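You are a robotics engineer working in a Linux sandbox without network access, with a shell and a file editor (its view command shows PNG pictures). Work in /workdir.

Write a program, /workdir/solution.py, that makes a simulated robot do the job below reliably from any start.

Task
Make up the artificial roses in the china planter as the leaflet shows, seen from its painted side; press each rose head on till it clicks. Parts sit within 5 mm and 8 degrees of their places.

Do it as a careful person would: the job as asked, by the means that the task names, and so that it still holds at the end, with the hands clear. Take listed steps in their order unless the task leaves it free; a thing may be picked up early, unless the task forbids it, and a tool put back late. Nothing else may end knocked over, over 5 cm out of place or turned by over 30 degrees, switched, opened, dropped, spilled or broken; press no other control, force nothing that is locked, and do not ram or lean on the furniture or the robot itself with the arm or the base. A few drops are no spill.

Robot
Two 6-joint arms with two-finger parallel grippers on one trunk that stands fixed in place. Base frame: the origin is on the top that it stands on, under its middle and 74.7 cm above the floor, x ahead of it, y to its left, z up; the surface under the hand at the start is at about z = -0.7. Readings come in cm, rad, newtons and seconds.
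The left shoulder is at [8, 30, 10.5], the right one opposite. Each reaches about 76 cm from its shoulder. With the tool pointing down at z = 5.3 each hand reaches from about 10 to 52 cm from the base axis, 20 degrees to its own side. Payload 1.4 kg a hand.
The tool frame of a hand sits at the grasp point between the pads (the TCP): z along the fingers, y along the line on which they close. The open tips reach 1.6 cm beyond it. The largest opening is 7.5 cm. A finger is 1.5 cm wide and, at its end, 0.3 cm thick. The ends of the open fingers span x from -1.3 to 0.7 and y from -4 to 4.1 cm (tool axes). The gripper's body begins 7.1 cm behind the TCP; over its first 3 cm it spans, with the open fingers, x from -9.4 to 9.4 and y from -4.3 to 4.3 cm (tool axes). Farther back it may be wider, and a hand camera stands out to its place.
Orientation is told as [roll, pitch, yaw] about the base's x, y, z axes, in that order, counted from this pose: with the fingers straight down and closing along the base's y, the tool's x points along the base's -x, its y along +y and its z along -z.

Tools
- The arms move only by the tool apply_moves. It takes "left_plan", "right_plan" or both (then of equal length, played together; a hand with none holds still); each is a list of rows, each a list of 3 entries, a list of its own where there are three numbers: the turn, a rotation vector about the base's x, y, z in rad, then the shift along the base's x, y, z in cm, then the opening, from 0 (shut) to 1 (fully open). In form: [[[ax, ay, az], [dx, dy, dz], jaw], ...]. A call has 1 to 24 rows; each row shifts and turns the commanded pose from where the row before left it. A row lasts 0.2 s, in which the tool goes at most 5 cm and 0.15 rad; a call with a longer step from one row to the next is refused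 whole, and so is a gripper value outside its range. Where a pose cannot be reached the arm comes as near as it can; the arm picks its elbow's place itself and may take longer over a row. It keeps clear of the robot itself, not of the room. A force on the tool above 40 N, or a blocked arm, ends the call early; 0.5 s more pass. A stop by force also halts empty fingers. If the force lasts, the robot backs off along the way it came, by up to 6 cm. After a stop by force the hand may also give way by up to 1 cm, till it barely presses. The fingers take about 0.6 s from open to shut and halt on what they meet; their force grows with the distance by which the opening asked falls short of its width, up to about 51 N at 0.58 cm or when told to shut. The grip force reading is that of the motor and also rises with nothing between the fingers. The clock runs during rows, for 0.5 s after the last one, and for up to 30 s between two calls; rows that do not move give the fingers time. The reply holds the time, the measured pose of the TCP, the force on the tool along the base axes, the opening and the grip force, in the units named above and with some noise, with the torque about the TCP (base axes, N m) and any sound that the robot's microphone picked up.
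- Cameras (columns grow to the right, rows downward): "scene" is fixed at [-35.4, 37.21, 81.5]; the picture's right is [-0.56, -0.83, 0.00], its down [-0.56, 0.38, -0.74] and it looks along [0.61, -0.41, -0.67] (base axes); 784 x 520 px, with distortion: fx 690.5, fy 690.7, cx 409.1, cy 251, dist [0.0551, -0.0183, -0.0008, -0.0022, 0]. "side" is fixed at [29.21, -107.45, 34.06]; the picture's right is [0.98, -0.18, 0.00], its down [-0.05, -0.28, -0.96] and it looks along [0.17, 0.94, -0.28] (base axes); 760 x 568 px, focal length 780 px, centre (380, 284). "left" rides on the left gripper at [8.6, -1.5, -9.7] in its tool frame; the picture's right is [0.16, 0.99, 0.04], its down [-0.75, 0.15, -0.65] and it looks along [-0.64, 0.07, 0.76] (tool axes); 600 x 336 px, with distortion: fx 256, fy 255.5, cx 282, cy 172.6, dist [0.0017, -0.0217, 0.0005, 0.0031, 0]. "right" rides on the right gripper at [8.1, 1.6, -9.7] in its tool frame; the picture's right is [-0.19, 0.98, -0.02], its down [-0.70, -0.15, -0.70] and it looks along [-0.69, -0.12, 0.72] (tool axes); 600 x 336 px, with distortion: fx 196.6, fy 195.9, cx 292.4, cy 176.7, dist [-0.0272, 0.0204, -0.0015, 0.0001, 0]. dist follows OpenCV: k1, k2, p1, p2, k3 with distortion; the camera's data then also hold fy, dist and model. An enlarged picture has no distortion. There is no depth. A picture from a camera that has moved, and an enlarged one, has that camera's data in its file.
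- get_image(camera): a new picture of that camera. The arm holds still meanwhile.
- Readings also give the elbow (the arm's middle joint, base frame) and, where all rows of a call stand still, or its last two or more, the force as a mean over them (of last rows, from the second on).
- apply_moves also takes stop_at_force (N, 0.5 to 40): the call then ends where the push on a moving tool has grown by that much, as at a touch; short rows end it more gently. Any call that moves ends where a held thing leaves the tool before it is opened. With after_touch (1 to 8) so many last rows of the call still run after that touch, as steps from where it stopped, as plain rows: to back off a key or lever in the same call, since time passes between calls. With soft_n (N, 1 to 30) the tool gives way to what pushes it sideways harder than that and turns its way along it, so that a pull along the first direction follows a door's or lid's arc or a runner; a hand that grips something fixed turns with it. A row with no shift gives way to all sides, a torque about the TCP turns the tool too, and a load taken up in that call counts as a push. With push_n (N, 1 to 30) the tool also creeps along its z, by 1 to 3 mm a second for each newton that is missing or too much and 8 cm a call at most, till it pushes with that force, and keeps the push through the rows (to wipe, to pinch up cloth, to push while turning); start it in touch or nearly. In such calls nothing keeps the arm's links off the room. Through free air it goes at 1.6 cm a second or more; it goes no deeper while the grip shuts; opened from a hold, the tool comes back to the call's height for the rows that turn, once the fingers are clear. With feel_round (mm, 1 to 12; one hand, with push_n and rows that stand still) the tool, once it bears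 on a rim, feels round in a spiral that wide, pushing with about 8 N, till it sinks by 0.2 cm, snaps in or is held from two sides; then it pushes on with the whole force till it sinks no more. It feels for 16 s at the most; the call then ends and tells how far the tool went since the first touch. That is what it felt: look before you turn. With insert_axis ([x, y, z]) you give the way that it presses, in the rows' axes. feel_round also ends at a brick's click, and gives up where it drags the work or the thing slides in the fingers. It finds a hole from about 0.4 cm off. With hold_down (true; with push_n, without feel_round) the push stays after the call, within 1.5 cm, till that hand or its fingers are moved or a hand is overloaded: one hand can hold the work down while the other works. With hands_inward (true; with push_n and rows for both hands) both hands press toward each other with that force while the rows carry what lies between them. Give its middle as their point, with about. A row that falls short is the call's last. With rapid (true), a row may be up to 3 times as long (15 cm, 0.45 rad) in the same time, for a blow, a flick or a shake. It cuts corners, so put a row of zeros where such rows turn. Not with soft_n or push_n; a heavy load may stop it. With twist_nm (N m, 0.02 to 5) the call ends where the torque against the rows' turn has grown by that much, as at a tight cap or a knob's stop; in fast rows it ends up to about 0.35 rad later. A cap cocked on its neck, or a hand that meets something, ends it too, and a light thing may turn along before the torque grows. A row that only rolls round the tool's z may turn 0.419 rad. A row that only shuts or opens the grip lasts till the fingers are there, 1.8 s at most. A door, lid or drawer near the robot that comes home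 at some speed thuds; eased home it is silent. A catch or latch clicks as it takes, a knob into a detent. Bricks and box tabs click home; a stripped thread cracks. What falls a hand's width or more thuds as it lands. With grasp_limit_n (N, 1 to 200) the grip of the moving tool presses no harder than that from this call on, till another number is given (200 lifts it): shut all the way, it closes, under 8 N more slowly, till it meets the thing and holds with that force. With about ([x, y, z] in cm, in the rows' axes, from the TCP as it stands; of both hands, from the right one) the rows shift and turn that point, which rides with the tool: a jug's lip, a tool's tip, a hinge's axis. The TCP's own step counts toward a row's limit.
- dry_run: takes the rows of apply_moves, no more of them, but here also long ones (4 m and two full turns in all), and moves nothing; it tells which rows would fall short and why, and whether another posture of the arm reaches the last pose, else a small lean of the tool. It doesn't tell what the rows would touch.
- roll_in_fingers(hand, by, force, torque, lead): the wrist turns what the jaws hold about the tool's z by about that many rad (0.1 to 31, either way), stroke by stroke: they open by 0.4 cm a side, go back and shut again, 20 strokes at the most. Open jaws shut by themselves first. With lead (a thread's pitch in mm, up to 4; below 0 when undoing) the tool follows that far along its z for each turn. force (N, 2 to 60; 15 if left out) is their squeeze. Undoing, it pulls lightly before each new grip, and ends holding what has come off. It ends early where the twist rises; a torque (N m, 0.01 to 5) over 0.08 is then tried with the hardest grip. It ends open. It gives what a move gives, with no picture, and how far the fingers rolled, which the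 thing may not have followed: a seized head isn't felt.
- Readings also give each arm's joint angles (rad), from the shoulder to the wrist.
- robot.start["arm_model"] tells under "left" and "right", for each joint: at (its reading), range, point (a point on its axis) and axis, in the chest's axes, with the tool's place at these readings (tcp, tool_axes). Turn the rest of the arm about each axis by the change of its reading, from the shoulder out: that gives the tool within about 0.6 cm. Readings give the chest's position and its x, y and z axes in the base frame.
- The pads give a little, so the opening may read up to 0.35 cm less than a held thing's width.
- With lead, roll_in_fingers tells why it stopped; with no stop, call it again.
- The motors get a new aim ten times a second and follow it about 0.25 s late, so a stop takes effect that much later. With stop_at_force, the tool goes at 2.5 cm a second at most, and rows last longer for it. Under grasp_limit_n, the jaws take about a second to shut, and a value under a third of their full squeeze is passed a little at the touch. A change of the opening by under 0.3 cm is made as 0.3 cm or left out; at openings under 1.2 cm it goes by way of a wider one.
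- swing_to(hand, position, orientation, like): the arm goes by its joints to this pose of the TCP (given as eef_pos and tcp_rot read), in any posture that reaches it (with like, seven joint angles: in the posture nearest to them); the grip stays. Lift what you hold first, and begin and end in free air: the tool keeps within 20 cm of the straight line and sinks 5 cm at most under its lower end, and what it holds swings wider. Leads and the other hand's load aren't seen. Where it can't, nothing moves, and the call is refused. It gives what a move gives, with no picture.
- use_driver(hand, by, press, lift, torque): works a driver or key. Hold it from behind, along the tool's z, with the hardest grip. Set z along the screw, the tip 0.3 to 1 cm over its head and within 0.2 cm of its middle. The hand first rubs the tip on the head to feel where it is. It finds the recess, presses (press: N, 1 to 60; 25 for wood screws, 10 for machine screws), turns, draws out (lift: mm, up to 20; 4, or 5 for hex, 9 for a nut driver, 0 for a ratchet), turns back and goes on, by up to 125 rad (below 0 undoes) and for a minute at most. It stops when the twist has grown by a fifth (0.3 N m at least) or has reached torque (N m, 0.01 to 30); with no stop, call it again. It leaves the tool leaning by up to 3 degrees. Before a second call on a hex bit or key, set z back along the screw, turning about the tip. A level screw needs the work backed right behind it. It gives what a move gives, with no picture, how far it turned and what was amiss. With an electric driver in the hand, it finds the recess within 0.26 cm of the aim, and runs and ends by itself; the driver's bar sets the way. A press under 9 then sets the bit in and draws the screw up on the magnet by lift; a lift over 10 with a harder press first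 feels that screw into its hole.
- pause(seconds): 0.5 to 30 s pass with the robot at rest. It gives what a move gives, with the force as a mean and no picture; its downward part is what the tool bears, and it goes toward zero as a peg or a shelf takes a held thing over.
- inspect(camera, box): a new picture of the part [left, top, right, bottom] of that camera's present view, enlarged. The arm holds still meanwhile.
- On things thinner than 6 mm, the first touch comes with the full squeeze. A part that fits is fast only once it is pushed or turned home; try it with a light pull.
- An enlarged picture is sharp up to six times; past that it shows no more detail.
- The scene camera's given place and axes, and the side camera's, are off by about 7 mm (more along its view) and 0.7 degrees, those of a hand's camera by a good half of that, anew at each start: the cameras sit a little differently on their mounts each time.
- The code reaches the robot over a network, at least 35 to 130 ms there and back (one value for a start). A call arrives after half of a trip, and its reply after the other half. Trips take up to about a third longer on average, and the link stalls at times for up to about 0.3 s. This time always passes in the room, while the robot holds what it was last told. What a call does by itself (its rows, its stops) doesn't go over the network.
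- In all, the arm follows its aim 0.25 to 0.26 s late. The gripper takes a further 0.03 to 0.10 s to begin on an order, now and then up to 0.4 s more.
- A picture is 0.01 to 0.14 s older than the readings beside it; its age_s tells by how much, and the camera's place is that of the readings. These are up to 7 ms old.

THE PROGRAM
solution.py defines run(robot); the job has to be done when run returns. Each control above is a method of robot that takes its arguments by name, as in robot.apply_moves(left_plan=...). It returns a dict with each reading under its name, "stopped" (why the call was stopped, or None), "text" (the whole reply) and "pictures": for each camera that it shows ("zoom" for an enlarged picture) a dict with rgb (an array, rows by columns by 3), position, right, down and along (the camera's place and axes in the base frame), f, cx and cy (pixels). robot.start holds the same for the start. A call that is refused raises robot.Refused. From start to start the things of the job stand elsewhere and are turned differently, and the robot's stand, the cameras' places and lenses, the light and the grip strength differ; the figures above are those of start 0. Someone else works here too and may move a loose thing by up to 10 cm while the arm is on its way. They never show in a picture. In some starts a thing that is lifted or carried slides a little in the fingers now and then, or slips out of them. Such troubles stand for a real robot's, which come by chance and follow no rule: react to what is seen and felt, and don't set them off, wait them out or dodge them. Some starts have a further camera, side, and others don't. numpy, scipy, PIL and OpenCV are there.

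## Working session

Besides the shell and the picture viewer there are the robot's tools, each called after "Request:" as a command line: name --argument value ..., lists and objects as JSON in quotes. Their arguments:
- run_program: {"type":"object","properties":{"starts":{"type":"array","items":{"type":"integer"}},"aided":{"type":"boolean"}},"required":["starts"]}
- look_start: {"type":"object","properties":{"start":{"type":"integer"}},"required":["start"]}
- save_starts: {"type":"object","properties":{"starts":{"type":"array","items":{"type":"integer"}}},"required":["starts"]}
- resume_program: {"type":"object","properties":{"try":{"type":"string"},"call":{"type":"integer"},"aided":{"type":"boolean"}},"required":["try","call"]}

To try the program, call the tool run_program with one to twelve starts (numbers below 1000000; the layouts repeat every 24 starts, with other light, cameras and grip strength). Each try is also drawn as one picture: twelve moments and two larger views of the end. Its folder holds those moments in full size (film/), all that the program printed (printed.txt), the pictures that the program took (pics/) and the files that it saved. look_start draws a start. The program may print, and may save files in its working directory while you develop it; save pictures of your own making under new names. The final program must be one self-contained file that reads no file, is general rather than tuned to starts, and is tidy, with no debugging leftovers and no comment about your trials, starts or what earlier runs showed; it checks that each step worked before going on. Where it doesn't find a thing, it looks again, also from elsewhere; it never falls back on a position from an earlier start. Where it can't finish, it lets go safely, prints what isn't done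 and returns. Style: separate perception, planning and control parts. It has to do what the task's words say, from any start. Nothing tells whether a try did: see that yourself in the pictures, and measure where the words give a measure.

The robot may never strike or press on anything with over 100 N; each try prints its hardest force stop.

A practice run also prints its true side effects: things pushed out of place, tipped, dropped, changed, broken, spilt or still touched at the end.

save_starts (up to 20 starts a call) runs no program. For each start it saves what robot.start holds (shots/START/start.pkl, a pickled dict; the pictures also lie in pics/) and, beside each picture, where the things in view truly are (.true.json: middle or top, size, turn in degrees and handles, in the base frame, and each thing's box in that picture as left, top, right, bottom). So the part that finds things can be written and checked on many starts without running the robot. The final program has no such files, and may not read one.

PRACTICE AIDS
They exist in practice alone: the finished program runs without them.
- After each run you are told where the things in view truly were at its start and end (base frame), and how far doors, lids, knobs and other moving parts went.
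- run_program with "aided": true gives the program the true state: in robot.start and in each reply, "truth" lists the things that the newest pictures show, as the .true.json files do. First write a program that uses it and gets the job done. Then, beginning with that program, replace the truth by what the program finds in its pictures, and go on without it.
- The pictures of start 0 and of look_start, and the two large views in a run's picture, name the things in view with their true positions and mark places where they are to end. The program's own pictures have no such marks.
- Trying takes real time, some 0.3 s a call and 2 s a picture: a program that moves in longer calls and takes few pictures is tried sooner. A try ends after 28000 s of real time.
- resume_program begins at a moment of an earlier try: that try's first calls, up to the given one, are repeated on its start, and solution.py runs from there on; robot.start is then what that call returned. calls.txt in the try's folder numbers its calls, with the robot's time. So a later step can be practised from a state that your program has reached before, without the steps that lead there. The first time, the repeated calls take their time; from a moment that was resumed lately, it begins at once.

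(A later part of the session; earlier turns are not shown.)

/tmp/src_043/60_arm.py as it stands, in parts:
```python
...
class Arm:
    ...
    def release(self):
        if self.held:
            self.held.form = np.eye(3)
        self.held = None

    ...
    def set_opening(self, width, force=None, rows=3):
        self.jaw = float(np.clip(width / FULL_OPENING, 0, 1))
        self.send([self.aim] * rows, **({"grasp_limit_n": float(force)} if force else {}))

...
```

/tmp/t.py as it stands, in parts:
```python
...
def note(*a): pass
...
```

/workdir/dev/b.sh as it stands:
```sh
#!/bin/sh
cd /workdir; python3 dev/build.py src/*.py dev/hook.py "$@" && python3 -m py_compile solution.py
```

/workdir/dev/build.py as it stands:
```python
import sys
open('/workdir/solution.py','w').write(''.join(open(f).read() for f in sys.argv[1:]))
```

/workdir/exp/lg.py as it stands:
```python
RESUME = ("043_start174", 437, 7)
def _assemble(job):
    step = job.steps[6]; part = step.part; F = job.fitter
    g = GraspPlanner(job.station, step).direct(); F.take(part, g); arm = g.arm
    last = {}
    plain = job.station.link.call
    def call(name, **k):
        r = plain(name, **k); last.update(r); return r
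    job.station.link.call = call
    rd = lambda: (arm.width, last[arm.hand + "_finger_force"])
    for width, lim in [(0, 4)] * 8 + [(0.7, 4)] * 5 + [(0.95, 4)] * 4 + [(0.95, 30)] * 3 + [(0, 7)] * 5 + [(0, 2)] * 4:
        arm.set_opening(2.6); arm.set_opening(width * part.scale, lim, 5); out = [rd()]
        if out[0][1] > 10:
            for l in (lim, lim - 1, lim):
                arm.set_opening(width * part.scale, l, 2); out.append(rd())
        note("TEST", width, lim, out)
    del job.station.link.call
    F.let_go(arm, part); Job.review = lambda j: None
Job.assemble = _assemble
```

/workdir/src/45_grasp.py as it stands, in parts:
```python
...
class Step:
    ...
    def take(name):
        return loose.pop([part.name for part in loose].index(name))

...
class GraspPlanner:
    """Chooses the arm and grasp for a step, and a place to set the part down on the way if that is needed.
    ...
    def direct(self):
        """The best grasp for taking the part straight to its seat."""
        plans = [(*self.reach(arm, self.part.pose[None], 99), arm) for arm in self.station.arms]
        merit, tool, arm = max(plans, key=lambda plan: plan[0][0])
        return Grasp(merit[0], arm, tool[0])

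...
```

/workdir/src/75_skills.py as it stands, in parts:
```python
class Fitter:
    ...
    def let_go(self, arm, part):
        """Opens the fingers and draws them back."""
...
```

```bash
cd /workdir && cat src/60_arm.py
```

```text
# =============================================================================================
# Control
# =============================================================================================

FRICTION_BAND = np.array([5.0, 11.0, 12.0, 12.5, 10.0, 5.5]) / 1000   # a joint trails its aim by this
JOINT_STIFFNESS = np.array([80.0, 80.0, 80.0, 10.0, 10.0, 10.0])      # N m per rad
AIM_TRIES = grid(*[np.linspace(-1, 1, 9)] * 3)
AIM_SCATTER = grid(*[(-0.05, 0.05)] * 3)


class Link:
    """Makes the calls to the robot, and hands the readings in each reply to both arms."""

    def __init__(self, robot):
        self.robot, self.arms, self.sounds = robot, [], ""

    def call(self, name, **arguments):
        try:
            reply = getattr(self.robot, name)(**arguments)
        except self.robot.Refused as refusal:
            raise Trouble(f"{name} was refused: {refusal}") from refusal
        for arm in self.arms:
            if arm.hand + "_eef_pos" in reply:
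                arm.take_reading(reply)
        self.sounds += str(reply.get("heard") or "")
        return reply


class Arm:
    """Moves one arm in calibrated coordinates, allowing for its friction, play and sag."""

    def __init__(self, link, hand):
        self.link, self.hand, self.motors = link, hand, MOTORS[hand]
        self.band, self.play = np.array([-FRICTION_BAND, FRICTION_BAND]), np.zeros(6)
        self.jaw, self.read, self.held, self.grip = 1.0, None, None, None
        self.reserved = []          # postures that the other arm has to leave free
        self.take_reading(link.robot.start)
        self.aim = self.motors.forward(self.read)
        self.lens = link.robot.start["pictures"][hand]
        axes = rot_exp(rot_log(np.c_[self.lens["right"], self.lens["down"], self.lens["along"]]))
        self.given_mount = inverse(self.aim) @ pose(axes, self.lens["position"])
        self.adopt(Calibration(hand, self.given_mount))

    def adopt(self, calibration):
        self.chain, self.mount = calibration.chain, calibration.mount
        self.bias, self.backlash = calibration.bias, calibration.backlash

    def take_reading(self, reply):
        position, orientation, a = (reply[f"{self.hand}_{name}"] for name in ("eef_pos", "tcp_rot", "joint angles"))
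        self.posture, side = {"position": position, "orientation": orientation, "like": a}, SIDE[self.hand]
        q = self.motors.solve(pose(Rotation.from_euler("xyz", orientation).as_matrix() @ TOOL_DOWN, position))[0]
        coarse = np.array([-side * a[0], a[1], a[3], a[4], -side * (a[5] - math.pi / 2), -side * a[6]])
        q = q if np.abs(q - coarse).max() < 0.05 else coarse
        if self.read is not None:
            self.play = np.clip(self.play + (q - self.read) / np.maximum(self.backlash, 1e-5), -1, 1)
        self.read = q
        self.width = float(reply[self.hand + "_gripper_width"])
        self.force = np.array(reply[self.hand + "_wrist_force"], float)
        if self.held:
            self.bring_along(self.held)

    def hold(self, part):
        """From now on the part, as it is placed, rides with the hand."""
        self.held, self.grip = part, inverse(self.pose) @ part.pose
        self.bring_along(part)

    def bring_along(self, part):
        """Moves a held part with the hand. Leaves and roses give in the grip."""
        part.pose = self.pose @ self.grip
        if part.kind in ("leaf", "rose"):
            full = 2 * part.scale * (PETALS[1][0] if self.width > 2.2 else HUB_RADIUS)
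            squash = np.clip(1 - (self.width + 0.08) / full, 0, 0.35)
            part.form = np.eye(3) - squash * np.outer(self.grip[1, :3], self.grip[1, :3])

    def release(self):
        if self.held:
            self.held.form = np.eye(3)
        self.held = None

    def grips(self, part):
        """Whether the fingers stand about as far apart as the part is thick."""
        handling = HANDLING[part.kind]
        return handling.least < self.width / part.scale < handling.most

    @property
    def joints(self):
        return self.read + self.bias(self.read) + sag(self.read) - self.backlash * self.play

    @property
    def pose(self):
        return self.chain.forward(self.joints)

    @property
    def parked(self):
        return np.array([1.0 * SIDE[self.hand], -0.55, 1.45, 1.35, 0, 0])

    def balls(self, q=None):
        return np.column_stack(arm_balls(self.chain.links(self.joints if q is None else q), self.width, self.mount))

    def motor_angles(self, q):
        return q - self.bias(q) - sag(q)

    def lead(self):
        """How far each joint's aim lies ahead of its reading."""
        return self.motors.solve(self.aim)[0] - self.read

    def send(self, aims, **options):
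        """Plays a list of aims for the tool, one row each."""
        for first in range(0, len(aims), 24):
            rows, aim = [], self.aim
            for T in aims[first:first + 24]:
                turn = np.round(rot_log(T[:3, :3] @ aim[:3, :3].T), 3)
                shift = np.round(T[:3, 3] - aim[:3, 3], 2)
                aim = pose(rot_exp(turn) @ aim[:3, :3], aim[:3, 3] + shift)
                rows.append([turn.tolist(), shift.tolist(), self.jaw])
            reply = self.link.call("apply_moves", **{self.hand + "_plan": rows}, **options)
            self.aim, stopped = aim, reply["stopped"] or ""
            if stopped or any("out of reach" in key for key in reply):
                for arm in self.link.arms:
                    arm.reset_aim()
                if not stopped and length((self.aim - aim)[:3, 3]) > 1.5:
                    stopped = "out of reach"
            for arm in self.link.arms:
                arm.check_hold(stopped)
            if stopped:
                raise Trouble(f"the {self.hand} arm stopped short: {stopped}")

    def reset_aim(self):
        """Aims the arm at where it is, since after a stop the robot's aim is not known."""
        self.aim = self.motors.forward(self.read)
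        with contextlib.suppress(Trouble):
            self.link.call("swing_to", hand=self.hand, **self.posture)

    def check_hold(self, stopped):
        part = self.held
        if part and ("left the tool" in stopped or not self.grips(part)):
            self.release()
            raise Dropped(f"the {part.name} slipped out of the fingers")

    def rows_along(self, corners, speed):
        """Aims for a run through motor angles that eases in and out."""
        fine = np.vstack([np.linspace(a, b, 3 + int(np.abs(b - a).max() / 0.05))[:-1]
                          for a, b in zip(corners, corners[1:])] + [corners[-1]])
        change = np.diff(self.motors.forward(fine), axis=0)
        effort = np.max([length(change[:, :3, 3]) / 4.4, np.abs(np.diff(fine, axis=0)).max(1) / 0.2,
                         np.linalg.norm(change[:, :3, :3], axis=(1, 2)) / math.sqrt(2) / 0.135], axis=0)
        along = np.r_[0, np.cumsum(effort + 1e-6)] / speed
        pace = np.r_[0.5, np.ones(math.ceil(along[-1]) - 1), 0.5]
        marks = np.cumsum(pace) / pace.sum() * along[-1]
        rows = np.array([np.interp(marks, along, fine[:, j]) for j in range(6)]).T
        return list(self.motors.forward(np.clip(rows, JOINT_LOW + 0.012, JOINT_HIGH - 0.012)))

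    def follow(self, path, speed=1.0, smooth=False):
        """Runs through joint-space waypoints, resting at each unless they lie on a smooth line."""
        corners = [self.motors.solve(self.aim)[0]] + [self.motor_angles(q) for q in path]
        aims = []
        for run in [corners] if smooth else zip(corners, corners[1:]):
            aims += self.rows_along(run, speed)
            aims.append(aims[-1])
        self.band += 0.3 * (np.array([-FRICTION_BAND, FRICTION_BAND]) - self.band)
        self.send(aims + aims[-1:])

    def glide(self, target, speed=0.3):
        """Moves the tool to a pose on a straight line, each joint's aim leading by its friction."""
        start = self.pose
        shares = np.linspace(0, 1, 5)[:, None]
        turn = rot_log(target[:3, :3] @ start[:3, :3].T)
        line = pose(rot_exp(shares * turn) @ start[:3, :3], start[:3, 3] + shares * (target[:3, 3] - start[:3, 3]))
        q, room = self.chain.solve(line)
        if room[1:].min() < -0.05:
            raise Trouble(f"a straight move of the {self.hand} arm is out of reach")
        steps = np.diff(q, axis=0)
        self.follow(np.vstack([q[0] + 0.1 * steps[0], q[1:]])
                    + 0.8 * FRICTION_BAND * np.tanh(np.vstack([steps[0], steps]) / 0.002), speed, smooth=True)

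    def slide(self, shift, pace=1.0):
        """Shifts the aim along a straight line, pace cm a row."""
        count = max(1, math.ceil(length(shift) / pace))
        self.send([shifted(self.aim, shift * (k + 1) / count) for k in range(count)])

    def wiggle(self, radius):
        """Runs the aim once round a level circle, which frees a part that has jammed."""
        circle = heading(np.linspace(0, 2.5 * math.pi, 14)) * np.r_[0.5, np.ones(12), 0.5][:, None]
        self.send([*shifted(self.aim, radius * circle), self.aim])

    def nudge(self, shift, point=(0, 0, 0), weights=(1, 1, 0.5), pace=0.6):
        """Shifts a point of the tool, picking the aim that gets it there through the joints' friction."""
        links = self.motors.links(self.read)
        response = jacobian(links, apply(links[-1], point))[:3]
        to_joints = np.linalg.inv(jacobian(links, links[-1][:3, 3]))[:, :3]
        lead, before, best = self.lead(), self.read, np.array(shift, float)
        for reach in (1.2, 0.35, 0.1, 0.03):
            tries = best + reach * AIM_TRIES
            leads = lead + (tries[:, None] + AIM_SCATTER) @ to_joints.T
            steps = leads - np.clip(leads, *self.band)
            slack = np.clip(steps, -self.backlash * (1 + self.play), self.backlash * (1 - self.play))
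            misses = ((steps - slack) @ response.T - shift) * weights
            cost = (misses ** 2).sum(2).mean(1) + 1e-5 * (((leads - steps) / FRICTION_BAND) ** 2).sum(2).mean(1)
            best = tries[np.argmin(cost)]
        self.slide(best, pace)
        lead, step = self.lead(), self.read - before
        for row, sign in enumerate((-1, 1)):
            at_edge = (sign * step > 0.002 + 2 * self.backlash) | (sign * lead > sign * self.band[row])
            limits = np.sort([sign * 0.1 * FRICTION_BAND, sign * 2.2 * FRICTION_BAND], axis=0)
            self.band[row] = np.clip(self.band[row] + 0.5 * at_edge * (lead - self.band[row]), *limits)

    def settle(self, target, point=(0, 0, 0), across=0.05, height=0.12, tries=6):
        """Brings a point of the tool to a place, within the given errors if it can."""
        for attempt in range(tries):
            miss = target - apply(self.pose, point)
            if length(miss[:2]) < across * (1 + 0.1 * attempt) and abs(miss[2]) < height:
                return True
            if attempt and length(self.force) > 9:
                break
            self.nudge(miss, point, (1, 1, min(1.0, 1.3 * across / height)))
        return False

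    def presser(self, point):
        """Gives a function that pushes a point of the tool straight down with a force, keeping it in line."""
        start, correction = self.motors.forward(self.read), np.zeros(6)

        def push(force, **options):
            tool = shifted(start, UP * (self.motors.forward(self.read) - start)[2, 3])
            q = self.motors.solve(tool)[0]
            correction[:] = np.clip(correction + 0.6 * (q - self.read), -0.08, 0.08)
            torque = jacobian(self.motors.links(q), apply(tool, point))[2] * force / 100
            aims = self.rows_along([self.motors.solve(self.aim)[0], q + correction - torque / JOINT_STIFFNESS], 0.4)
            self.send(aims + aims[-1:], **options)
        return push

    def set_opening(self, width, force=None, rows=3):
        self.jaw = float(np.clip(width / FULL_OPENING, 0, 1))
        self.send([self.aim] * rows, **({"grasp_limit_n": float(force)} if force else {}))

    def photograph(self, points=None, margin=0.0):
        """An undistorted picture from the hand's camera, enlarged round the points if some are given."""
        lens = View(self.lens, self.pose @ self.mount)
        low, high = np.zeros(2), lens.size
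        if points is not None:
            pixels = np.clip(lens.project(points), 0, lens.size)
            span = (np.ptp(pixels, axis=0) + 2 * margin * lens.pixels_per_cm(points.mean(0))) / lens.size
            span = np.clip(span.max(), 1 / 6, 1) * lens.size
            low = np.clip((pixels.min(0) + pixels.max(0) - span) / 2, 0, lens.size - span)
            high = low + span
        return self.link.call("inspect", camera=self.hand, box=[round(v) for v in (*low, *high)])["pictures"]["zoom"]
```

```bash
cd /workdir && cat runs/049_start174/notes.txt | tail -20; tail -12 runs/049_start174/calls.txt | cut -c1-260; grep -n "HANDLING" -A14 src/15_kit.py | head -60; cat /tmp/g2.py
```

```text
[449|1|0] take leaf -31.45 left tilt 0.3 [0.22 0.15 2.19] [20.32 29.51 -0.74] None
[455|1|4]   place leaf 1.97 [0.95] 0.88 [20.32 29.64 -0.76] [-0.01 -0.    1.  ]
[455|1|4]   confirm [-0.05  0.12  0.04]
[459|1|8]   grip [-0.03 -0.07 -0.09] 0.94 [0.7 0.1 0.8]
[460|1|9] Traceback (most recent call last):
  File "solution.py", line 3075, in run
    job.finish()
    ~~~~~~~~~~^^
  File "solution.py", line 3051, in wrapped
    b = io.BytesIO(); _P(b).dump(a)
                      ~~~~~~~~~~^^^
AttributeError: Can't get local object '_assemble.<locals>.call'

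[460|1|9] END 140 MB
435 658.4 s apply_moves
436 658.5 s inspect
437 658.6 s inspect
438 663.4 s apply_moves
439 667.0 s apply_moves
440 668.2 s apply_moves
441 668.3 s inspect
442 670.0 s apply_moves
443 671.7 s apply_moves
444 672.9 s apply_moves
445 675.5 s apply_moves
446 676.9 s apply_moves
exec(open('dev/L.py').read())
import re
for f in sorted(glob.glob('runs/04[23]*')):
    kind=None; out=[]; R={c:r for c,n,k,r in _records(f+'/calls.pkl')}
    for l in open(f+'/notes.txt'):
        if '] take ' in l: kind=l.split('take ')[1].split(' -')[0].split()[-1]; hand='left' if 'left' in l else 'right'; tilt=l.split('tilt ')[1].split()[0]
        if ' grip ' in l:
            w=float(re.search(r'\] ([0-9.]+) \[',l[20:])[1]); c=int(l.split(']')[0].split('|')[2])
            if kind=='block': s=w/5.1
            if kind=='leaf': out.append(f"{hand[0]} t{tilt} w{w/s:.2f} F{R[c][hand+'_finger_force']}")
        if 'MISS' in l and kind=='leaf': out[-1]+='x'
    print(f[14:],' | '.join(out))
```

```bash
cd /workdir && sed -i 's/arm = g.arm$/arm = g.arm; arm.release()/' exp/lg.py && dev/b.sh exp/lg.py && grep -n "arm.release()" exp/lg.py; grep -n "Handling(" -A3 src/*.py | head -40
```

```text
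4:    g = GraspPlanner(job.station, step).direct(); F.take(part, g); arm = g.arm; arm.release()
src/45_grasp.py:18:HANDLING = {"block": Handling(5.1, 4.0, 6.6, play=2.0, force=40, hover=4.5, lift=4.0, spins=2),
src/45_grasp.py:19:            "stem": Handling(0.66, 0.12, 1.35, play=1.9, force=20, hover=6.0, lift=4.5, spins=24),
src/45_grasp.py:20:            "leaf": Handling(1.27, 0.4, 1.95, play=1.3, force=4, hover=4.0, lift=4.0, spins=2),
src/45_grasp.py:21:            "rose": Handling(4.7, 0.6, 5.4, play=1.6, force=20, hover=4.5, lift=4.0, spins=24)}
src/45_grasp.py-22-HARDEST_PRESS, LIGHT_GRIP = 32.0, 3.0
src/45_grasp.py-23-APPROACHES = 2.5, 1.1   # heights over its base at which a part is first looked at: as a rule, and at long reach
src/45_grasp.py-24-CRAMPED = -15.0         # merit of a grasp that is only a last resort
```

Request:
resume_program --try "043_start174" --call 437 --aided true

```text
start 174: the program ran to its end; ended at 755 s after 59 calls; force stops 0; side effects: fl leaves1 is still touched; picture: runs/050_start174/film.png
truly, at the start (base frame, cm): china planter middle [39.4, 4.2, 2.1], turned -109.0 degrees; stem block middle [23.0, 4.7, 2.3], turned -130.0 degrees; short flower stem middle [47.2, 38.2, 5.9], turned -94.0 degrees; medium flower stem middle [46.2, 25.0, 7.7], turned -94.0 degrees; leaf pair middle [20.6, 29.6, 0.0], turned 81.0 degrees; long flower stem middle [47.2, 42.7, 9.4], turned -94.0 degrees; leaf pair middle [17.4, 39.9, 0.0], turned -99.0 degrees; medium flower stem middle [46.8, 33.8, 7.7], turned -94.0 degrees; leaf pair middle [32.9, 55.1, 0.0], turned 65.0 degrees; short flower stem middle [46.5, 29.4, 5.9], turned -94.0 degrees; blue rose head middle [48.0, -14.7, 0.9], turned 160.0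 degrees; yellow rose head middle [47.8, -5.3, 0.9], turned -48.0 degrees; white rose head middle [21.9, -16.2, 0.9], turned -134.0 degrees; red rose head middle [30.7, -30.2, 1.9], turned 96.0 degrees; pink rose head middle [30.7, -36.9, 1.9], turned 130.0 degrees; rose planter leaflet middle [66.8, 3.3, 11.8], turned -89.0 degrees
truly, at the end (base frame, cm): china planter middle [39.4, 4.2, 2.1], turned -109.0 degrees; stem block middle [39.4, 4.1, 3.3], turned -109.0 degrees; short flower stem middle [42.7, 14.1, 6.3], turned -123.0 degrees; medium flower stem middle [41.0, 9.1, 8.1], turned -124.0 degrees; leaf pair middle [20.7, 29.6, 0.0], turned 92.0 degrees; long flower stem middle [39.3, 4.2, 9.9], turned -152.0 degrees; leaf pair middle [17.4, 39.9, 0.0], turned -99.0 degrees; medium flower stem middle [37.6, -0.8, 8.1], turned -124.0 degrees; leaf pair middle [32.9, 55.1, 0.0], turned 65.0 degrees; short flower stem middle [35.9, -5.8, 6.3], turned -109.0 degrees; blue rose head middle [48.0, -14.7, 0.9], turned 160.0 degrees; yellow rose head middle [47.8, -5.3, 0.9], turned -48.0 degrees; white rose head middle [21.9, -16.2, 0.9], turned -134.0 degrees; red rose head middle [30.7, -30.2, 1.9], turned 96.0 degrees; pink rose head middle [30.7, -36.9, 1.9], turned 130.0 degrees
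gave up the left arm stopped short: stopped in row 5 (left hand): the held thing left the tool; the commanded pose is now the measured one
Traceback (most recent call last):
  File "solution.py", line 3075, in run
    job.finish()
    ~~~~~~~~~~^^
  File "solution.py", line 3051, in wrapped
    b = io.BytesIO(); _P(b).dump(a)
                      ~~~~~~~~~~^^^
AttributeError: Can't get local object '_assemble.<locals>.call'
```

```bash
cd /workdir && cat runs/050_start174/notes.txt | tail -36 | cut -c1-200
```

```text
[0|1|0] take leaf -31.45 left tilt 0.3 [0.22 0.15 2.19] [20.32 29.51 -0.74] None
[6|1|4]   place leaf 1.97 [0.97] 0.89 [20.33 29.65 -0.75] [-0.01 -0.    1.  ]
[6|1|4]   confirm [-0.06  0.12  0.03]
[11|1|8]   grip [-0.08 -0.08 -0.09] 0.9 [ 0.7 -0.3  0.7]
[18|1|13] TEST 0 4 [(0.9, 22.8), (0.9, 22.8), (0.9, 22.4), (0.9, 22.4)]
[21|1|15] TEST 0 4 [(1.17, 3.5)]
[24|1|17] TEST 0 4 [(1.05, 5.8)]
[27|1|19] TEST 0 4 [(1.09, 3.5)]
[36|1|24] TEST 0 4 [(0.9, 21.3), (0.9, 22.0), (0.9, 22.1), (0.9, 21.0)]
[39|1|26] TEST 0 4 [(1.05, 4.9)]
[46|1|31] TEST 0 4 [(0.9, 27.6), (0.9, 27.4), (0.9, 27.3), (0.9, 27.7)]
[53|1|36] TEST 0 4 [(0.9, 23.0), (0.9, 22.6), (0.9, 23.6), (0.9, 22.8)]
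[59|1|41] TEST 0.7 4 [(0.9, 23.2), (0.9, 23.5), (0.9, 23.4), (0.9, 22.9)]
[62|1|43] TEST 0.7 4 [(1.13, 2.7)]
[65|1|45] TEST 0.7 4 [(1.09, 3.4)]
[71|1|50] TEST 0.7 4 [(0.9, 30.2), (0.9, 30.3), (0.9, 30.6), (0.9, 30.3)]
[77|1|55] TEST 0.7 4 [(0.9, 22.2), (0.9, 22.6), (0.9, 21.9), (0.9, 22.8)]
[80|1|57]   !! apply_moves stopped in row 5 (left hand): the held thing left the tool; the commanded pose is now the measured one None
[82|1|59] Traceback (most recent call last):
  File "solution.py", line 3075, in run
    job.finish()
    ~~~~~~~~~~^^
  File "solution.py", line 3051, in wrapped
    b = io.BytesIO(); _P(b).dump(a)
                      ~~~~~~~~~~^^^
AttributeError: Can't get local object '_assemble.<locals>.call'

[82|1|59] END 141 MB
```

```bash
cd /workdir && cat > exp/lg.py <<'E'
RESUME = ("043_start174", 437, 7)
def _assemble(job):
    step = job.steps[6]; part = step.part; F = job.fitter
    g = GraspPlanner(job.station, step).direct(); F.take(part, g); arm = g.arm; arm.release()
    last = {}
    plain = job.station.link.call
    def call(name, **k):
        r = plain(name, **k); last.update(r); return r
    job.station.link.call = call
    rd = lambda: (arm.width, last[arm.hand + "_finger_force"])
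    for wide, lim in [(1.8, 4), (2.6, 2), (2.6, 7), (1.6, 2), (2.6, 10), (3.2, 4), (2.1, 4)]:
        out = []
        for k in range(8):
            try:
                arm.set_opening(wide); arm.set_opening(0, lim, 5); out.append(rd())
            except Trouble as t:
                out.append("T")
        note("TEST", wide, lim, out)
    del job.station.link.call
    arm.set_opening(3)
    F.let_go(arm, part); Job.review = lambda j: None
Job.assemble = _assemble
E
dev/b.sh exp/lg.py
```

```text
(no output)
```

Request:
resume_program --try "043_start174" --call 437 --aided true

```text
start 174: the program ran to its end; ended at 903 s after 125 calls; force stops 0; side effects: none; picture: runs/051_start174/film.png
truly, at the start (base frame, cm): china planter middle [39.4, 4.2, 2.1], turned -109.0 degrees; stem block middle [23.0, 4.7, 2.3], turned -130.0 degrees; short flower stem middle [47.2, 38.2, 5.9], turned -94.0 degrees; medium flower stem middle [46.2, 25.0, 7.7], turned -94.0 degrees; leaf pair middle [20.6, 29.6, 0.0], turned 81.0 degrees; long flower stem middle [47.2, 42.7, 9.4], turned -94.0 degrees; leaf pair middle [17.4, 39.9, 0.0], turned -99.0 degrees; medium flower stem middle [46.8, 33.8, 7.7], turned -94.0 degrees; leaf pair middle [32.9, 55.1, 0.0], turned 65.0 degrees; short flower stem middle [46.5, 29.4, 5.9], turned -94.0 degrees; blue rose head middle [48.0, -14.7, 0.9], turned 160.0 degrees; yellow rose head middle [47.8, -5.3, 0.9], turned -48.0 degrees; white rose head middle [21.9, -16.2, 0.9], turned -134.0 degrees; red rose head middle [30.7, -30.2, 1.9], turned 96.0 degrees; pink rose head middle [30.7, -36.9, 1.9], turned 130.0 degrees; rose planter leaflet middle [66.8, 3.3, 11.8], turned -89.0 degrees
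truly, at the end (base frame, cm): china planter middle [39.4, 4.2, 2.1], turned -109.0 degrees; stem block middle [39.4, 4.1, 3.3], turned -109.0 degrees; short flower stem middle [42.7, 14.1, 6.3], turned -123.0 degrees; medium flower stem middle [41.0, 9.1, 8.1], turned -124.0 degrees; leaf pair middle [20.7, 29.7, 0.0], turned 92.0 degrees; long flower stem middle [39.3, 4.2, 9.9], turned -152.0 degrees; leaf pair middle [17.4, 39.9, 0.0], turned -99.0 degrees; medium flower stem middle [37.6, -0.8, 8.1], turned -124.0 degrees; leaf pair middle [32.9, 55.1, 0.0], turned 65.0 degrees; short flower stem middle [35.9, -5.8, 6.3], turned -109.0 degrees; blue rose head middle [48.0, -14.7, 0.9], turned 160.0 degrees; yellow rose head middle [47.8, -5.3, 0.9], turned -48.0 degrees; white rose head middle [21.9, -16.2, 0.9], turned -134.0 degrees; red rose head middle [30.7, -30.2, 1.9], turned 96.0 degrees; pink rose head middle [30.7, -36.9, 1.9], turned 130.0 degrees
Not done: the leaf is not in its place
```

```bash
cd /workdir && cat runs/051_start174/notes.txt | tail -16 | cut -c1-200
```

```text
[1|1|0] take leaf -31.45 left tilt 0.3 [0.22 0.15 2.19] [20.32 29.51 -0.74] None
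[6|1|4]   place leaf 1.98 [0.97] 0.9 [20.31 29.62 -0.76] [-0.01 -0.    1.  ]
[6|1|4]   confirm [-0.03  0.11  0.03]
[11|1|8]   grip [-0.07 -0.04 -0.06] 0.94 [1.4 0.9 1.2]
[37|1|24] TEST 1.8 4 [(0.86, 35.4), (1.09, 2.8), (1.09, 3.1), (0.9, 24.2), (0.86, 35.7), (1.21, 3.3), (1.17, 3.2), (1.17, 3.1)]
[67|1|40] TEST 2.6 2 [(0.9, 27.1), (1.05, 5.7), (1.09, 3.7), (0.9, 22.4), (1.17, 3.3), (0.9, 27.2), (1.01, 6.7), (1.17, 3.3)]
[96|1|56] TEST 2.6 7 [(1.05, 6.0), (0.9, 25.8), (1.05, 4.8), (0.9, 25.9), (0.9, 25.0), (1.05, 3.8), (0.86, 33.7), (0.9, 24.8)]
[123|1|72] TEST 1.6 2 [(0.94, 20.0), (1.25, 1.9), (1.21, 3.1), (1.25, 2.2), (1.05, 5.0), (0.86, 34.1), (1.21, 3.5), (0.9, 25.6)]
[155|1|88] TEST 2.6 10 [(0.94, 19.7), (0.97, 13.2), (1.05, 6.4), (0.97, 13.1), (1.05, 6.0), (0.97, 12.4), (0.97, 11.1), (0.9, 24.1)]
[187|1|104] TEST 3.2 4 [(0.9, 22.3), (1.17, 3.1), (1.05, 6.2), (1.09, 3.8), (1.13, 2.0), (1.09, 3.3), (1.05, 6.2), (1.21, 3.0)]
[215|1|120] TEST 2.1 4 [(1.17, 3.2), (1.13, 2.8), (1.17, 3.2), (1.25, 3.3), (1.17, 3.5), (1.13, 2.7), (0.86, 33.9), (1.13, 2.9)]
[221|1|125] END 140 MB
```

```bash
cd /workdir && cat src/45_grasp.py
```

```text
# ---- Grasps, and the routes by which the parts go into their places ----

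class Handling:
    """How a kind of part is handled.

    The fingers open by play beyond its width, and hold it when they close to between least and most. The hand
    comes in from hover cm behind, and lifts the part by lift. The part looks the same after any of its spins.
    """

    def __init__(self, width, least, most, play, force, hover, lift, spins):
        self.width, self.least, self.most, self.play = width, least, most, play
        self.force, self.hover, self.lift = force, hover, lift
        self.spins = pose(rot_z(np.linspace(0, 2 * math.pi, spins, endpoint=False)))


HANDLING = {"block": Handling(5.1, 4.0, 6.6, play=2.0, force=40, hover=4.5, lift=4.0, spins=2),
            "stem": Handling(0.66, 0.12, 1.35, play=1.9, force=20, hover=6.0, lift=4.5, spins=24),
            "leaf": Handling(1.27, 0.4, 1.95, play=1.3, force=4, hover=4.0, lift=4.0, spins=2),
            "rose": Handling(4.7, 0.6, 5.4, play=1.6, force=20, hover=4.5, lift=4.0, spins=24)}
HARDEST_PRESS, LIGHT_GRIP = 32.0, 3.0
APPROACHES = 2.5, 1.1   # heights over its base at which a part is first looked at: as a rule, and at long reach
CRAMPED = -15.0         # merit of a grasp that is only a last resort
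TIPPING = 0.45          # lean from which the block drops upright
RELEASE = 0.65          # share of their play that the fingers open to let go


def opening_for(part, share=1.0):
    handling = HANDLING[part.kind]
    width = BLOCK[2] if part.kind == "block" and abs(part.axis[2]) < 0.7 else handling.width
    return min(width * part.scale + share * handling.play, FULL_OPENING)


def grasp_styles(part):
    """Ways to hold a part: the tool's poses in its frame, their merits, and which are fit to assemble it with."""
    if part.kind == "block":
        styles = grid(np.arange(-0.45, 0.56, 0.1), [0], [0], np.linspace(-4, 4, 5), [BLOCK[2] - 0.35], [0])
        tilt, turn, lean, x, z, depth = styles.T
        merit = -np.abs(tilt - 0.15) - 0.25 * np.abs(x)
    elif part.kind == "leaf":
        tilts = np.arange(-0.3, 0.71, 0.1)
        styles = np.vstack([grid(tilts, np.linspace(-0.6, 0.6, 7), [0], [0], [1.25], [0.9]),
                            grid(tilts[5:], [-1.45, -1.15, -0.85, 0.85, 1.15, 1.45], [0], [0], [1.7], [0.9]),
                            grid(tilts[2::2], [-0.5, 0, 0.5], [-0.55, -0.3, 0.3, 0.55], [0], [1.15, 1.5], [0.9])])
        tilt, turn, lean, x, z, depth = styles.T
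        merit = -np.abs(tilt - 0.45) - np.minimum(3 * turn ** 4, 1.2) - 2.6 * z * np.abs(lean)
    elif part.kind == "rose":
        styles = grid(np.r_[np.arange(-0.45, 0.85, 0.075), 1.0, 1.2, 1.4, 1.6, 1.8], [0], [0], [0], [2.15], [0.5])
        tilt, turn, lean, x, z, depth = styles.T
        merit = -3 * np.abs(tilt - 0.6)
    else:
        height = STEM_HEIGHT[part.name]
        levels = np.arange(8.0, min(height - 1.1, 14.5), 1.2)
        styles = np.vstack([grid(np.arange(0.1, 1.15, 0.13), [0], [0], [0], levels, [0.4]),
                            grid([1.1, 1.25, 1.4], [0], [0], [0], levels, [1.3])])
        styles = styles[(height - styles[:, 4]) * part.scale * np.cos(styles[:, 0]) < 6.0]
        tilt, turn, lean, x, z, depth = styles.T
        merit = -0.15 * np.clip(z * part.scale + 14 * tilt - 18, 0, 4) - 0.4 * np.abs(tilt - 0.45) - (depth > 1)
    return styled_tools(part, styles), merit, (lean == 0) & (np.abs(turn) < 0.7) & ((tilt < 0.9) | (part.kind == "stem"))


def passing_styles(part):
    """The tool's poses for a hand that holds a part out by its foot, and for the hand that takes it over."""
    if part.kind == "stem":
        styles = (grid(np.outer([1, -1], np.arange(1.1, 2.2, 0.2)).ravel(), [0], [0], [0], [1.5, 3.0], [1.3]),
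                  grid([0.3, 0.5, 0.7], [0], [0], [0], [STEM_HEIGHT[part.name] / 2 + 3.5], [0.4]))
    elif part.kind == "leaf":
        styles = (grid(np.arange(-0.3, 0.7, 0.15), [0], [math.pi], [0], [-0.15], [0.9]),
                  grid([0.1, 0.25], [0], [0], [0], [1.8], [0.9]))
    else:
        styles = (grid(np.arange(-0.3, 0.7, 0.15), [0], [math.pi], [0], [0.3], [0.9]),
                  grid([0.3, 0.45, 0.6], [0], [0], [0], [2.15], [0.5]))
    return [styled_tools(part, each) for each in styles]


def styled_tools(part, styles):
    """Tool poses from rows of tilt, turn, lean, the pinched point's x and z, and its depth beyond the TCP."""
    tilt, turn, lean, x, z, depth = styles.T
    R = rot_x(lean) @ tool_rotation(turn, tilt)
    return pose(R, part.scale * np.c_[x, 0 * x, z] - depth[:, None] * R[:, :, 2])


def backed(tool, distance):
    return tool @ pose(position=(0, 0, -distance))


def block_routes(planter):
    """The block dips a corner into the planter, feels for the end wall and levels out, then for the side wall."""
    steps = np.array([[0.1, 0.3, 1.2, 0.6, 3.0], [0.1, 0.3, 1.2, 0.6, -0.7], [0.1, 0.3, -0.5, 0.6, -0.9],
                      [0.0, 0.3, -0.7, 0.6, -1.0], [0.0, 0.3, -0.2, -0.2, -1.0], [0.0, 0.0, 0.0, -0.6, -1.3],
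                      [0.0, 0.0, 0.0, -0.3, -2.4], [0.0, 0.0, 0.0, 0.0, -3.6]])
    pitch, roll, short_x, short_y, height = steps.T
    routes = []
    for end, side in grid([1, -1], [1, -1]):
        corner = planter.scale * BLOCK / 2 * [end, side, 0] + 0.7 * UP
        R = rot_y(end * pitch) @ rot_x(-side * roll)
        places = corner + np.c_[-end * short_x, -side * short_y, height + planter.scale * PLANTER[2]]
        routes += [planter.pose @ pose(R, places - R @ corner) @ spin for spin in HANDLING["block"].spins]
    return np.array(routes)


class Step:
    """One part going into or onto its base, at a place along the planter."""

    DEPTHS = {"block": PLANTER[2] - PLANTER_FLOOR, "stem": BLOCK[2], "leaf": COLLAR_DEPTH + 0.15,
              "rose": SOCKET_DEPTH}

    def __init__(self, part, base, planter, along=0.0):
        self.part, self.base, self.planter, self.along = part, base, planter, along
        self.clicked = self.done = False

    @property
    def depth(self):
        return self.DEPTHS[self.part.kind] * self.part.scale

    @property
    def mouth(self):
        """Where the part's foot meets the base."""
        if self.part.kind != "stem":
            return self.base.top
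        holes = self.base.at(grid(HOLES, [0], [BLOCK[2]]))
        return holes[length(holes - self.planter.at((self.along, 0, 0))).argmin()]

    @property
    def pivot(self):
        """The point about which a stem that is the base rocks in its hole."""
        return self.base.at(UP * BLOCK[2] / 2)

    @property
    def upright(self):
        return rot_z(bearing(self.planter.pose[:3, 0]) + math.pi / 2 * (self.part.kind == "leaf"))

    @property
    def seat(self):
        return pose(rot_between(UP, self.base.axis) @ self.upright, self.mouth - self.depth * self.base.axis)

    @property
    def sunk(self):
        """How far the part's foot is below the mouth."""
        return (self.mouth - self.part.foot) @ self.base.axis

    @property
    def offset(self):
        """How far the part's foot is beside the line along which it goes in."""
        return length(self.mouth - self.sunk * self.base.axis - self.part.foot)

    @property
    def twist(self):
        if self.part.kind not in ("block", "leaf"):
            return 0.0
        return wrap(bearing(self.upright.T @ self.part.pose[:3, 0]), math.pi)

    @property
    def engaged(self):
        return self.offset < 0.9 and -0.2 < self.sunk < self.depth + 1 and self.part.axis[2] > 0.9

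    @property
    def seated(self):
        return (self.engaged and self.sunk > self.depth - 0.45 and abs(self.twist) < 0.085
                and (self.clicked or self.part.kind != "rose"))

    def lined_up(self, depth):
        """The pose nearest to the part's own in which it is in line with its base, its foot at that depth."""
        R = rot_z(-self.twist) @ self.part.pose[:3, :3]
        return pose(rot_between(R[:, 2], self.base.axis) @ R, self.mouth - depth * self.base.axis)

    def routes(self):
        """Each way to the seat, as a run of the part's poses."""
        if self.part.kind == "block":
            return block_routes(self.base)
        seats = (self.seat @ HANDLING[self.part.kind].spins)[:, None]
        return np.vstack([shifted(seats, np.outer([self.depth + over, self.depth, 0], self.base.axis))
                          for over in APPROACHES])

    def preview(self):
        """A stand-in for the part where it will be in the end."""
        height = PLANTER_FLOOR
        if self.base.kind == "stem":
            height += STEM_HEIGHT[self.base.name] - self.DEPTHS[self.part.kind]
        return Part(self.part.name, pose(self.upright, self.planter.at((self.along, 0, height))), self.part.scale)


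def plan_steps(parts, colours):
    """The leaflet's steps. The planter's x axis runs from left to right as seen from its painted side."""
    planter, block, *loose = parts

    def take(name):
        return loose.pop([part.name for part in loose].index(name))

    stems = [take(name) for name in STEM_ROW]
    return ([Step(block, planter, planter)]
            + [Step(stems[k], block, planter, HOLES[k]) for k in (2, 1, 3, 0, 4)]
            + [Step(take("leaf"), stems[k], planter, HOLES[k]) for k in (1, 3, 2)]
            + [Step(take(colours[k] + " rose"), stems[k], planter, HOLES[k]) for k in (0, 4, 1, 3, 2)])


def comfort(space, tools):
    """How well an arm gets through runs of tool poses: below CRAMPED barely, minus infinity not at all."""
    q, room = space.chain.solve(tools)
    room = room.min(-1)
    merit, kept = np.full(room.shape, -np.inf), room > -0.035
    if kept.any():
        q, room = q[kept], room[kept]
        gap, under, _ = np.hstack([space.gaps(batch.reshape(-1, 6)) for batch in np.array_split(q, 1 + len(q) // 200)])
        gap = np.minimum(gap, 5 * (under + 0.35)).reshape(len(q), -1).min(1)
        strain = 0.05 / np.maximum(room, 0.01) + 0.6 / np.maximum(gap + 0.2, 0.1)
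        strain -= 100 * np.minimum(room, 0) + 40 * np.minimum(gap + 0.1, 0)
        strain += 0.15 * (q[:, -1, 4:] ** 2).sum(1) + 3 * np.maximum(np.abs(q[..., 4]).max(1) - 0.9, 0)
        strain += 1.5 * np.maximum(1.15 - q[:, -1, 2], 0)
        merit[kept] = np.where(gap > -0.5, CRAMPED * ((gap < 0.1) | (room < 0.035)) - strain, -np.inf)
    return merit


def pick_comfort(space, part, tools):
    """A rose may roll, and is best taken with the fingers closing on a level line."""
    handling = HANDLING[part.kind]
    run = [backed(tools, share * handling.hover) for share in (1, 0.5)] + [shifted(tools, handling.lift * UP), tools]
    return comfort(space, np.stack(run, -3)) - 4 * np.abs(tools[..., 2, 1]) * (part.kind == "rose")


def place_comfort(space, part, routes, grips):
    """The hand's camera should see where the part goes in, and a rose's route has to leave the wrist room to press."""
    tools = routes @ grips
    away = [backed(tools[..., -1:, :, :], share * HANDLING[part.kind].hover) for share in (0.4, 0.8)]
    merit = comfort(space, np.concatenate([*away, tools], -3))
    sight = np.linspace(routes[:, 1, :3, 3], (tools[..., 1, :, :] @ space.mount)[..., :3, 3], 14)[2:]
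    merit -= 1.5 * np.clip(1.2 - space.distance(sight).min(0), 0, 1.2)
    merit -= routes[0, 0, 2, 3] - routes[:, 0, 2, 3]
    if part.kind == "rose":
        q = space.chain.solve(tools[..., -1, :, :])[0]
        links = space.chain.links(q)
        lever = np.cross(links[3][..., :3, 1], links[-1][..., :3, 3] - links[3][..., :3, 3])[..., 2]
        pressed = q[..., 3] - lever * HARDEST_PRESS / 100 / JOINT_STIFFNESS[3]
        merit -= 8 * np.maximum(pressed - space.chain.high[3], 0)
    return merit


class Grasp:
    """An arm and the tool's pose in the part's frame.

    With a spot, the part is only to be moved there; a taker is the grasp that takes it over at that spot.
    """

    def __init__(self, merit=-np.inf, arm=None, tool=None, spot=None, taker=None):
        self.merit, self.arm, self.tool, self.spot, self.taker = merit, arm, tool, spot, taker


class GraspPlanner:
    """Chooses the arm and grasp for a step, and a place to set the part down on the way if that is needed.

    coming are parts that will stand in the planter by the time that the step is taken.
    """

    def __init__(self, station, step, coming=()):
        self.station, self.step, self.part, self.coming = station, step, step.part, coming
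        self.spins, without = HANDLING[step.part.kind].spins, [step.part, step.base] if step.engaged else [step.part]
        self.grips, self.merit, self.proper = grasp_styles(step.part)
        self.now, self.then = ({arm: station.space(arm, opening_for(step.part), without, True, extra)
                                for arm in station.arms} for extra in ((), coming))
        for space in (*self.now.values(), *self.then.values()):
            space.floor = min(station.floor, self.part.at(self.part.shape.corners)[:, 2].min() + 0.1)

    def placing(self, arm, grips):
        """The merit of each grip for putting the part in its place."""
        step, routes = self.step, self.step.routes()
        if self.coming:
            routes = step.preview().pose @ inverse(step.seat) @ routes
        space = self.station.space(arm, opening_for(self.part, RELEASE), [self.part, step.base], True,
                                   [part for part in self.coming if length((part.foot - routes[0, -1, :3, 3])[:2]) > 1])
        return place_comfort(space, self.part, routes, grips[:, None, None]).max(1)

    def onward(self):
        """For each arm, the merit of each style of grasp for assembling the part."""
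        merits = {arm: np.where(self.proper, self.merit, -np.inf) for arm in self.station.arms}
        for arm, merit in merits.items():
            merit[self.proper] += self.placing(arm, self.grips[self.proper])
        return merits

    def reach(self, arm, places, count):
        """For each place of the part, the best of the count best styles there: total merit and tool pose."""
        styles = np.argsort(-self.onward[arm])[:count]
        grasps = (self.spins @ self.grips[styles, None]).reshape(-1, 4, 4)
        totals = pick_comfort(self.then[arm], self.part, places[:, None] @ grasps)
        totals += np.repeat(self.onward[arm][styles], len(self.spins))
        return totals.max(1), grasps[totals.argmax(1)]

    def shut_in(self):
        """Whether no hand will get at the part by then."""
        tools = self.part.pose @ self.spins @ self.grips[:, None]
        return max(pick_comfort(space, self.part, tools).max() for space in self.then.values()) < -1.8

    def direct(self):
        """The best grasp for taking the part straight to its seat."""
        plans = [(*self.reach(arm, self.part.pose[None], 99), arm) for arm in self.station.arms]
        merit, tool, arm = max(plans, key=lambda plan: plan[0][0])
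        return Grasp(merit[0], arm, tool[0])

    def free_spots(self, rest, count):
        """Poses in which the part, turned by rest, could be left on the table, and a merit for those known to be bare."""
        station, part = self.station, self.part
        points = np.vstack([RANDOM.uniform([12, -45, 0], [55, 45, 0], (count, 3)), *station.bare_spots * 8])
        spots = pose(rot_z(RANDOM.uniform(-math.pi, math.pi, len(points))), points * [1, 1, 0] + station.floor * UP)
        lowest = np.r_[rest[:2, 2] * part.shape.bulk[0], (part.shape.corners @ rest[2]).min() - 0.5 * (part.kind == "stem")]
        spots, balls = spots @ pose(rest, -part.scale * lowest), part.balls()
        gap = (self.then[station.arms[0]].distance(apply(spots, balls[:, :3])) - balls[:, 3]).min(1)
        free = (gap > 2.0) & within(station.table, points, 8.0)
        return spots[free], 0.5 * (np.arange(len(points)) >= count)[free] - 0.5

    def parking(self, arm, tool):
        """The best spot for leaving the part with that grip on it: flat if the hand can, else at a slant."""
        flats = (np.array(FLAT_POSES[self.part.kind])[:, None] @ self.spins[:, :3, :3]).reshape(-1, 3, 3)
        flat = flats[(flats @ tool[:3, 2])[:, 2].argmin()]
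        best = -np.inf, None
        for slant in (0.0, 0.3, 0.6, 0.9):
            spots, merit = self.free_spots(rot_exp(slant * rot_log(rot_between(flat @ tool[:3, 2], -UP))) @ flat, 400)
            merit += pick_comfort(self.now[arm], self.part, spots @ tool) - 10 * slant
            if merit.max() >= best[0]:
                best = merit.max(), spots[merit.argmax()]
        return best[1]

    def detour(self):
        """The best grasp for moving the part to a spot from which it can be taken to its seat."""
        spots, worth = self.free_spots(FLAT_POSES[self.part.kind][0], 260)
        worth += np.max([self.reach(arm, spots, max(24 // len(self.spins), 2))[0] for arm in self.now], axis=0)
        order, best = np.argsort(-worth)[:60], Grasp()
        for arm, space in self.now.items():
            grasps = self.spins @ self.grips[:, None]
            picks = pick_comfort(space, self.part, self.part.pose @ grasps) + 0.5 * self.merit[:, None]
            for style in np.argsort(-picks.max(1))[:5]:
                downs = pick_comfort(space, self.part, spots[order, None] @ grasps[style]).max(1)
                totals = worth[order] + picks[style].max() + 0.5 * downs - 0.4
                if totals.max() > best.merit:
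                    best = Grasp(totals.max(), arm, grasps[style, picks[style].argmax()], spots[order[totals.argmax()]])
        return best

    def handover(self, giver):
        """The best grasp for holding the part out to the other hand, which can then turn it upright."""
        part, taker = self.part, self.station.other(giver)
        gives, takes = passing_styles(part)
        gives = (self.spins @ gives[:, None]).reshape(-1, 4, 4)
        picks = pick_comfort(self.now[giver], part, part.pose @ gives)
        give, spins = gives[picks.argmax()], self.spins[::max(len(self.spins) // 6, 1)]
        onward = np.repeat(np.maximum(self.placing(taker, takes), -5.0), len(spins))
        takes = (spins @ takes[:, None]).reshape(-1, 4, 4)
        spots = pose(Rotation.random(3000, RANDOM).as_matrix(), RANDOM.uniform([20, -15, 22], [45, 15, 36], (3000, 3)))
        offers = picks.max() + pick_comfort(self.now[giver], part, spots @ give)
        offers[self.now[giver].distance(spots[:, :3, 3]) < 2 * part.shape.bulk[0] + 7] -= 5
        order = np.argsort(-offers)[:400]
        totals = offers[order, None] + pick_comfort(self.now[taker], part, spots[order, None] @ takes) + onward
        best = Grasp()
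        for k in np.argsort(-totals.max(1))[:60]:
            spot, style = spots[order[k]], totals[k].argmax()
            giver.reserved = [giver.chain.solve(spot @ give)[0]]
            space = self.station.space(taker, opening_for(part), [part], True)
            merit = offers[order[k]] + onward[style] + pick_comfort(space, part, (spot @ takes[style])[None])[0]
            if merit > best.merit:
                best = Grasp(merit, giver, give, spot, Grasp(onward[style], taker, takes[style]))
        giver.reserved = []
        return best

    def rescue(self, arm):
        """The best grasp for just getting the part away from where it lies, even if that brushes other loose parts."""
        station, part = self.station, self.part
        loose = [other for other in station.parts[2:] if is_lying(other, station.floor)]
        grasps = (self.spins @ np.vstack([self.grips, passing_styles(part)[0]])[:, None]).reshape(-1, 4, 4)
        clear, brushing = (pick_comfort(space, part, part.pose @ grasps)
                           for space in (self.now[arm], station.space(arm, opening_for(part), [part, *loose], True)))
        picks = np.maximum(clear, brushing + CRAMPED)
        return Grasp(CRAMPED + picks.max(), arm, grasps[picks.argmax()], self.parking(arm, grasps[picks.argmax()]))

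    def turning(self, angle):
        """The best grasp for turning the part about its axis where it is."""
        grasps = (self.spins @ self.grips[:, None]).reshape(-1, 4, 4)
        tools = self.part.pose @ pose(rot_z(np.linspace(0, angle, 4)))[:, None] @ grasps
        merits = {arm: pick_comfort(space, self.part, tools).min(0) for arm, space in self.now.items()}
        arm = max(merits, key=lambda arm: merits[arm].max())
        return Grasp(merits[arm].max(), arm, grasps[merits[arm].argmax()])

    def righting(self):
        """The best grasp for tipping a block that has fallen on its side, so that it drops upright."""
        block, best, side = self.part, Grasp(), np.sign(self.part.pose[2, 1])
        lying = pose(rot_x(-side * math.pi / 2), block.scale * np.r_[0, side * (BLOCK[1] / 2 - BLOCK[2]), BLOCK[2] / 2])
        grasps = lying @ (self.spins @ self.grips[:, None]).reshape(-1, 4, 4)
        spots, worth = self.free_spots(rot_x(side * TIPPING), 1200)
        uprights = pose(rot_z(bearing(spots[:, :3, 0])), spots[:, :3, 3] * [1, 1, 0] + self.station.floor * UP)
        worth += np.max([self.reach(arm, uprights, 12)[0] for arm in self.now], axis=0)
        for arm, space in self.now.items():
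            totals = pick_comfort(space, block, block.pose @ grasps) + np.repeat(self.merit, len(self.spins))
            totals = totals + pick_comfort(space, block, spots[:, None] @ grasps) + worth[:, None]
            if totals.max(initial=-np.inf) > best.merit:
                spot, grasp = np.unravel_index(totals.argmax(), totals.shape)
                best = Grasp(totals.max(), arm, grasps[grasp], spots[spot])
        return best

    def choose(self):
        """The best way to go on. Moving the part first can only help as far as picking it up is what is hard."""
        if self.part.kind == "block" and self.part.axis[2] < 0.7:
            return self.righting()
        grasps, kind = [self.direct()], self.part.kind
        placing = max(merit.max() for merit in self.onward.values())
        if not self.step.engaged:
            if grasps[0].merit < min(placing - 1.2, -2.3) and kind != "stem":
                grasps.append(self.detour())
            if all(grasp.merit < placing + CRAMPED for grasp in grasps) and kind != "block":
                ways = [self.handover, self.rescue] if is_lying(self.part, self.station.floor) else [self.handover]
                for grasp in [way(arm) for way in ways for arm in self.station.arms]:
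                    grasp.merit += placing
                    grasps.append(grasp)
        return max(grasps, key=lambda grasp: grasp.merit)
```

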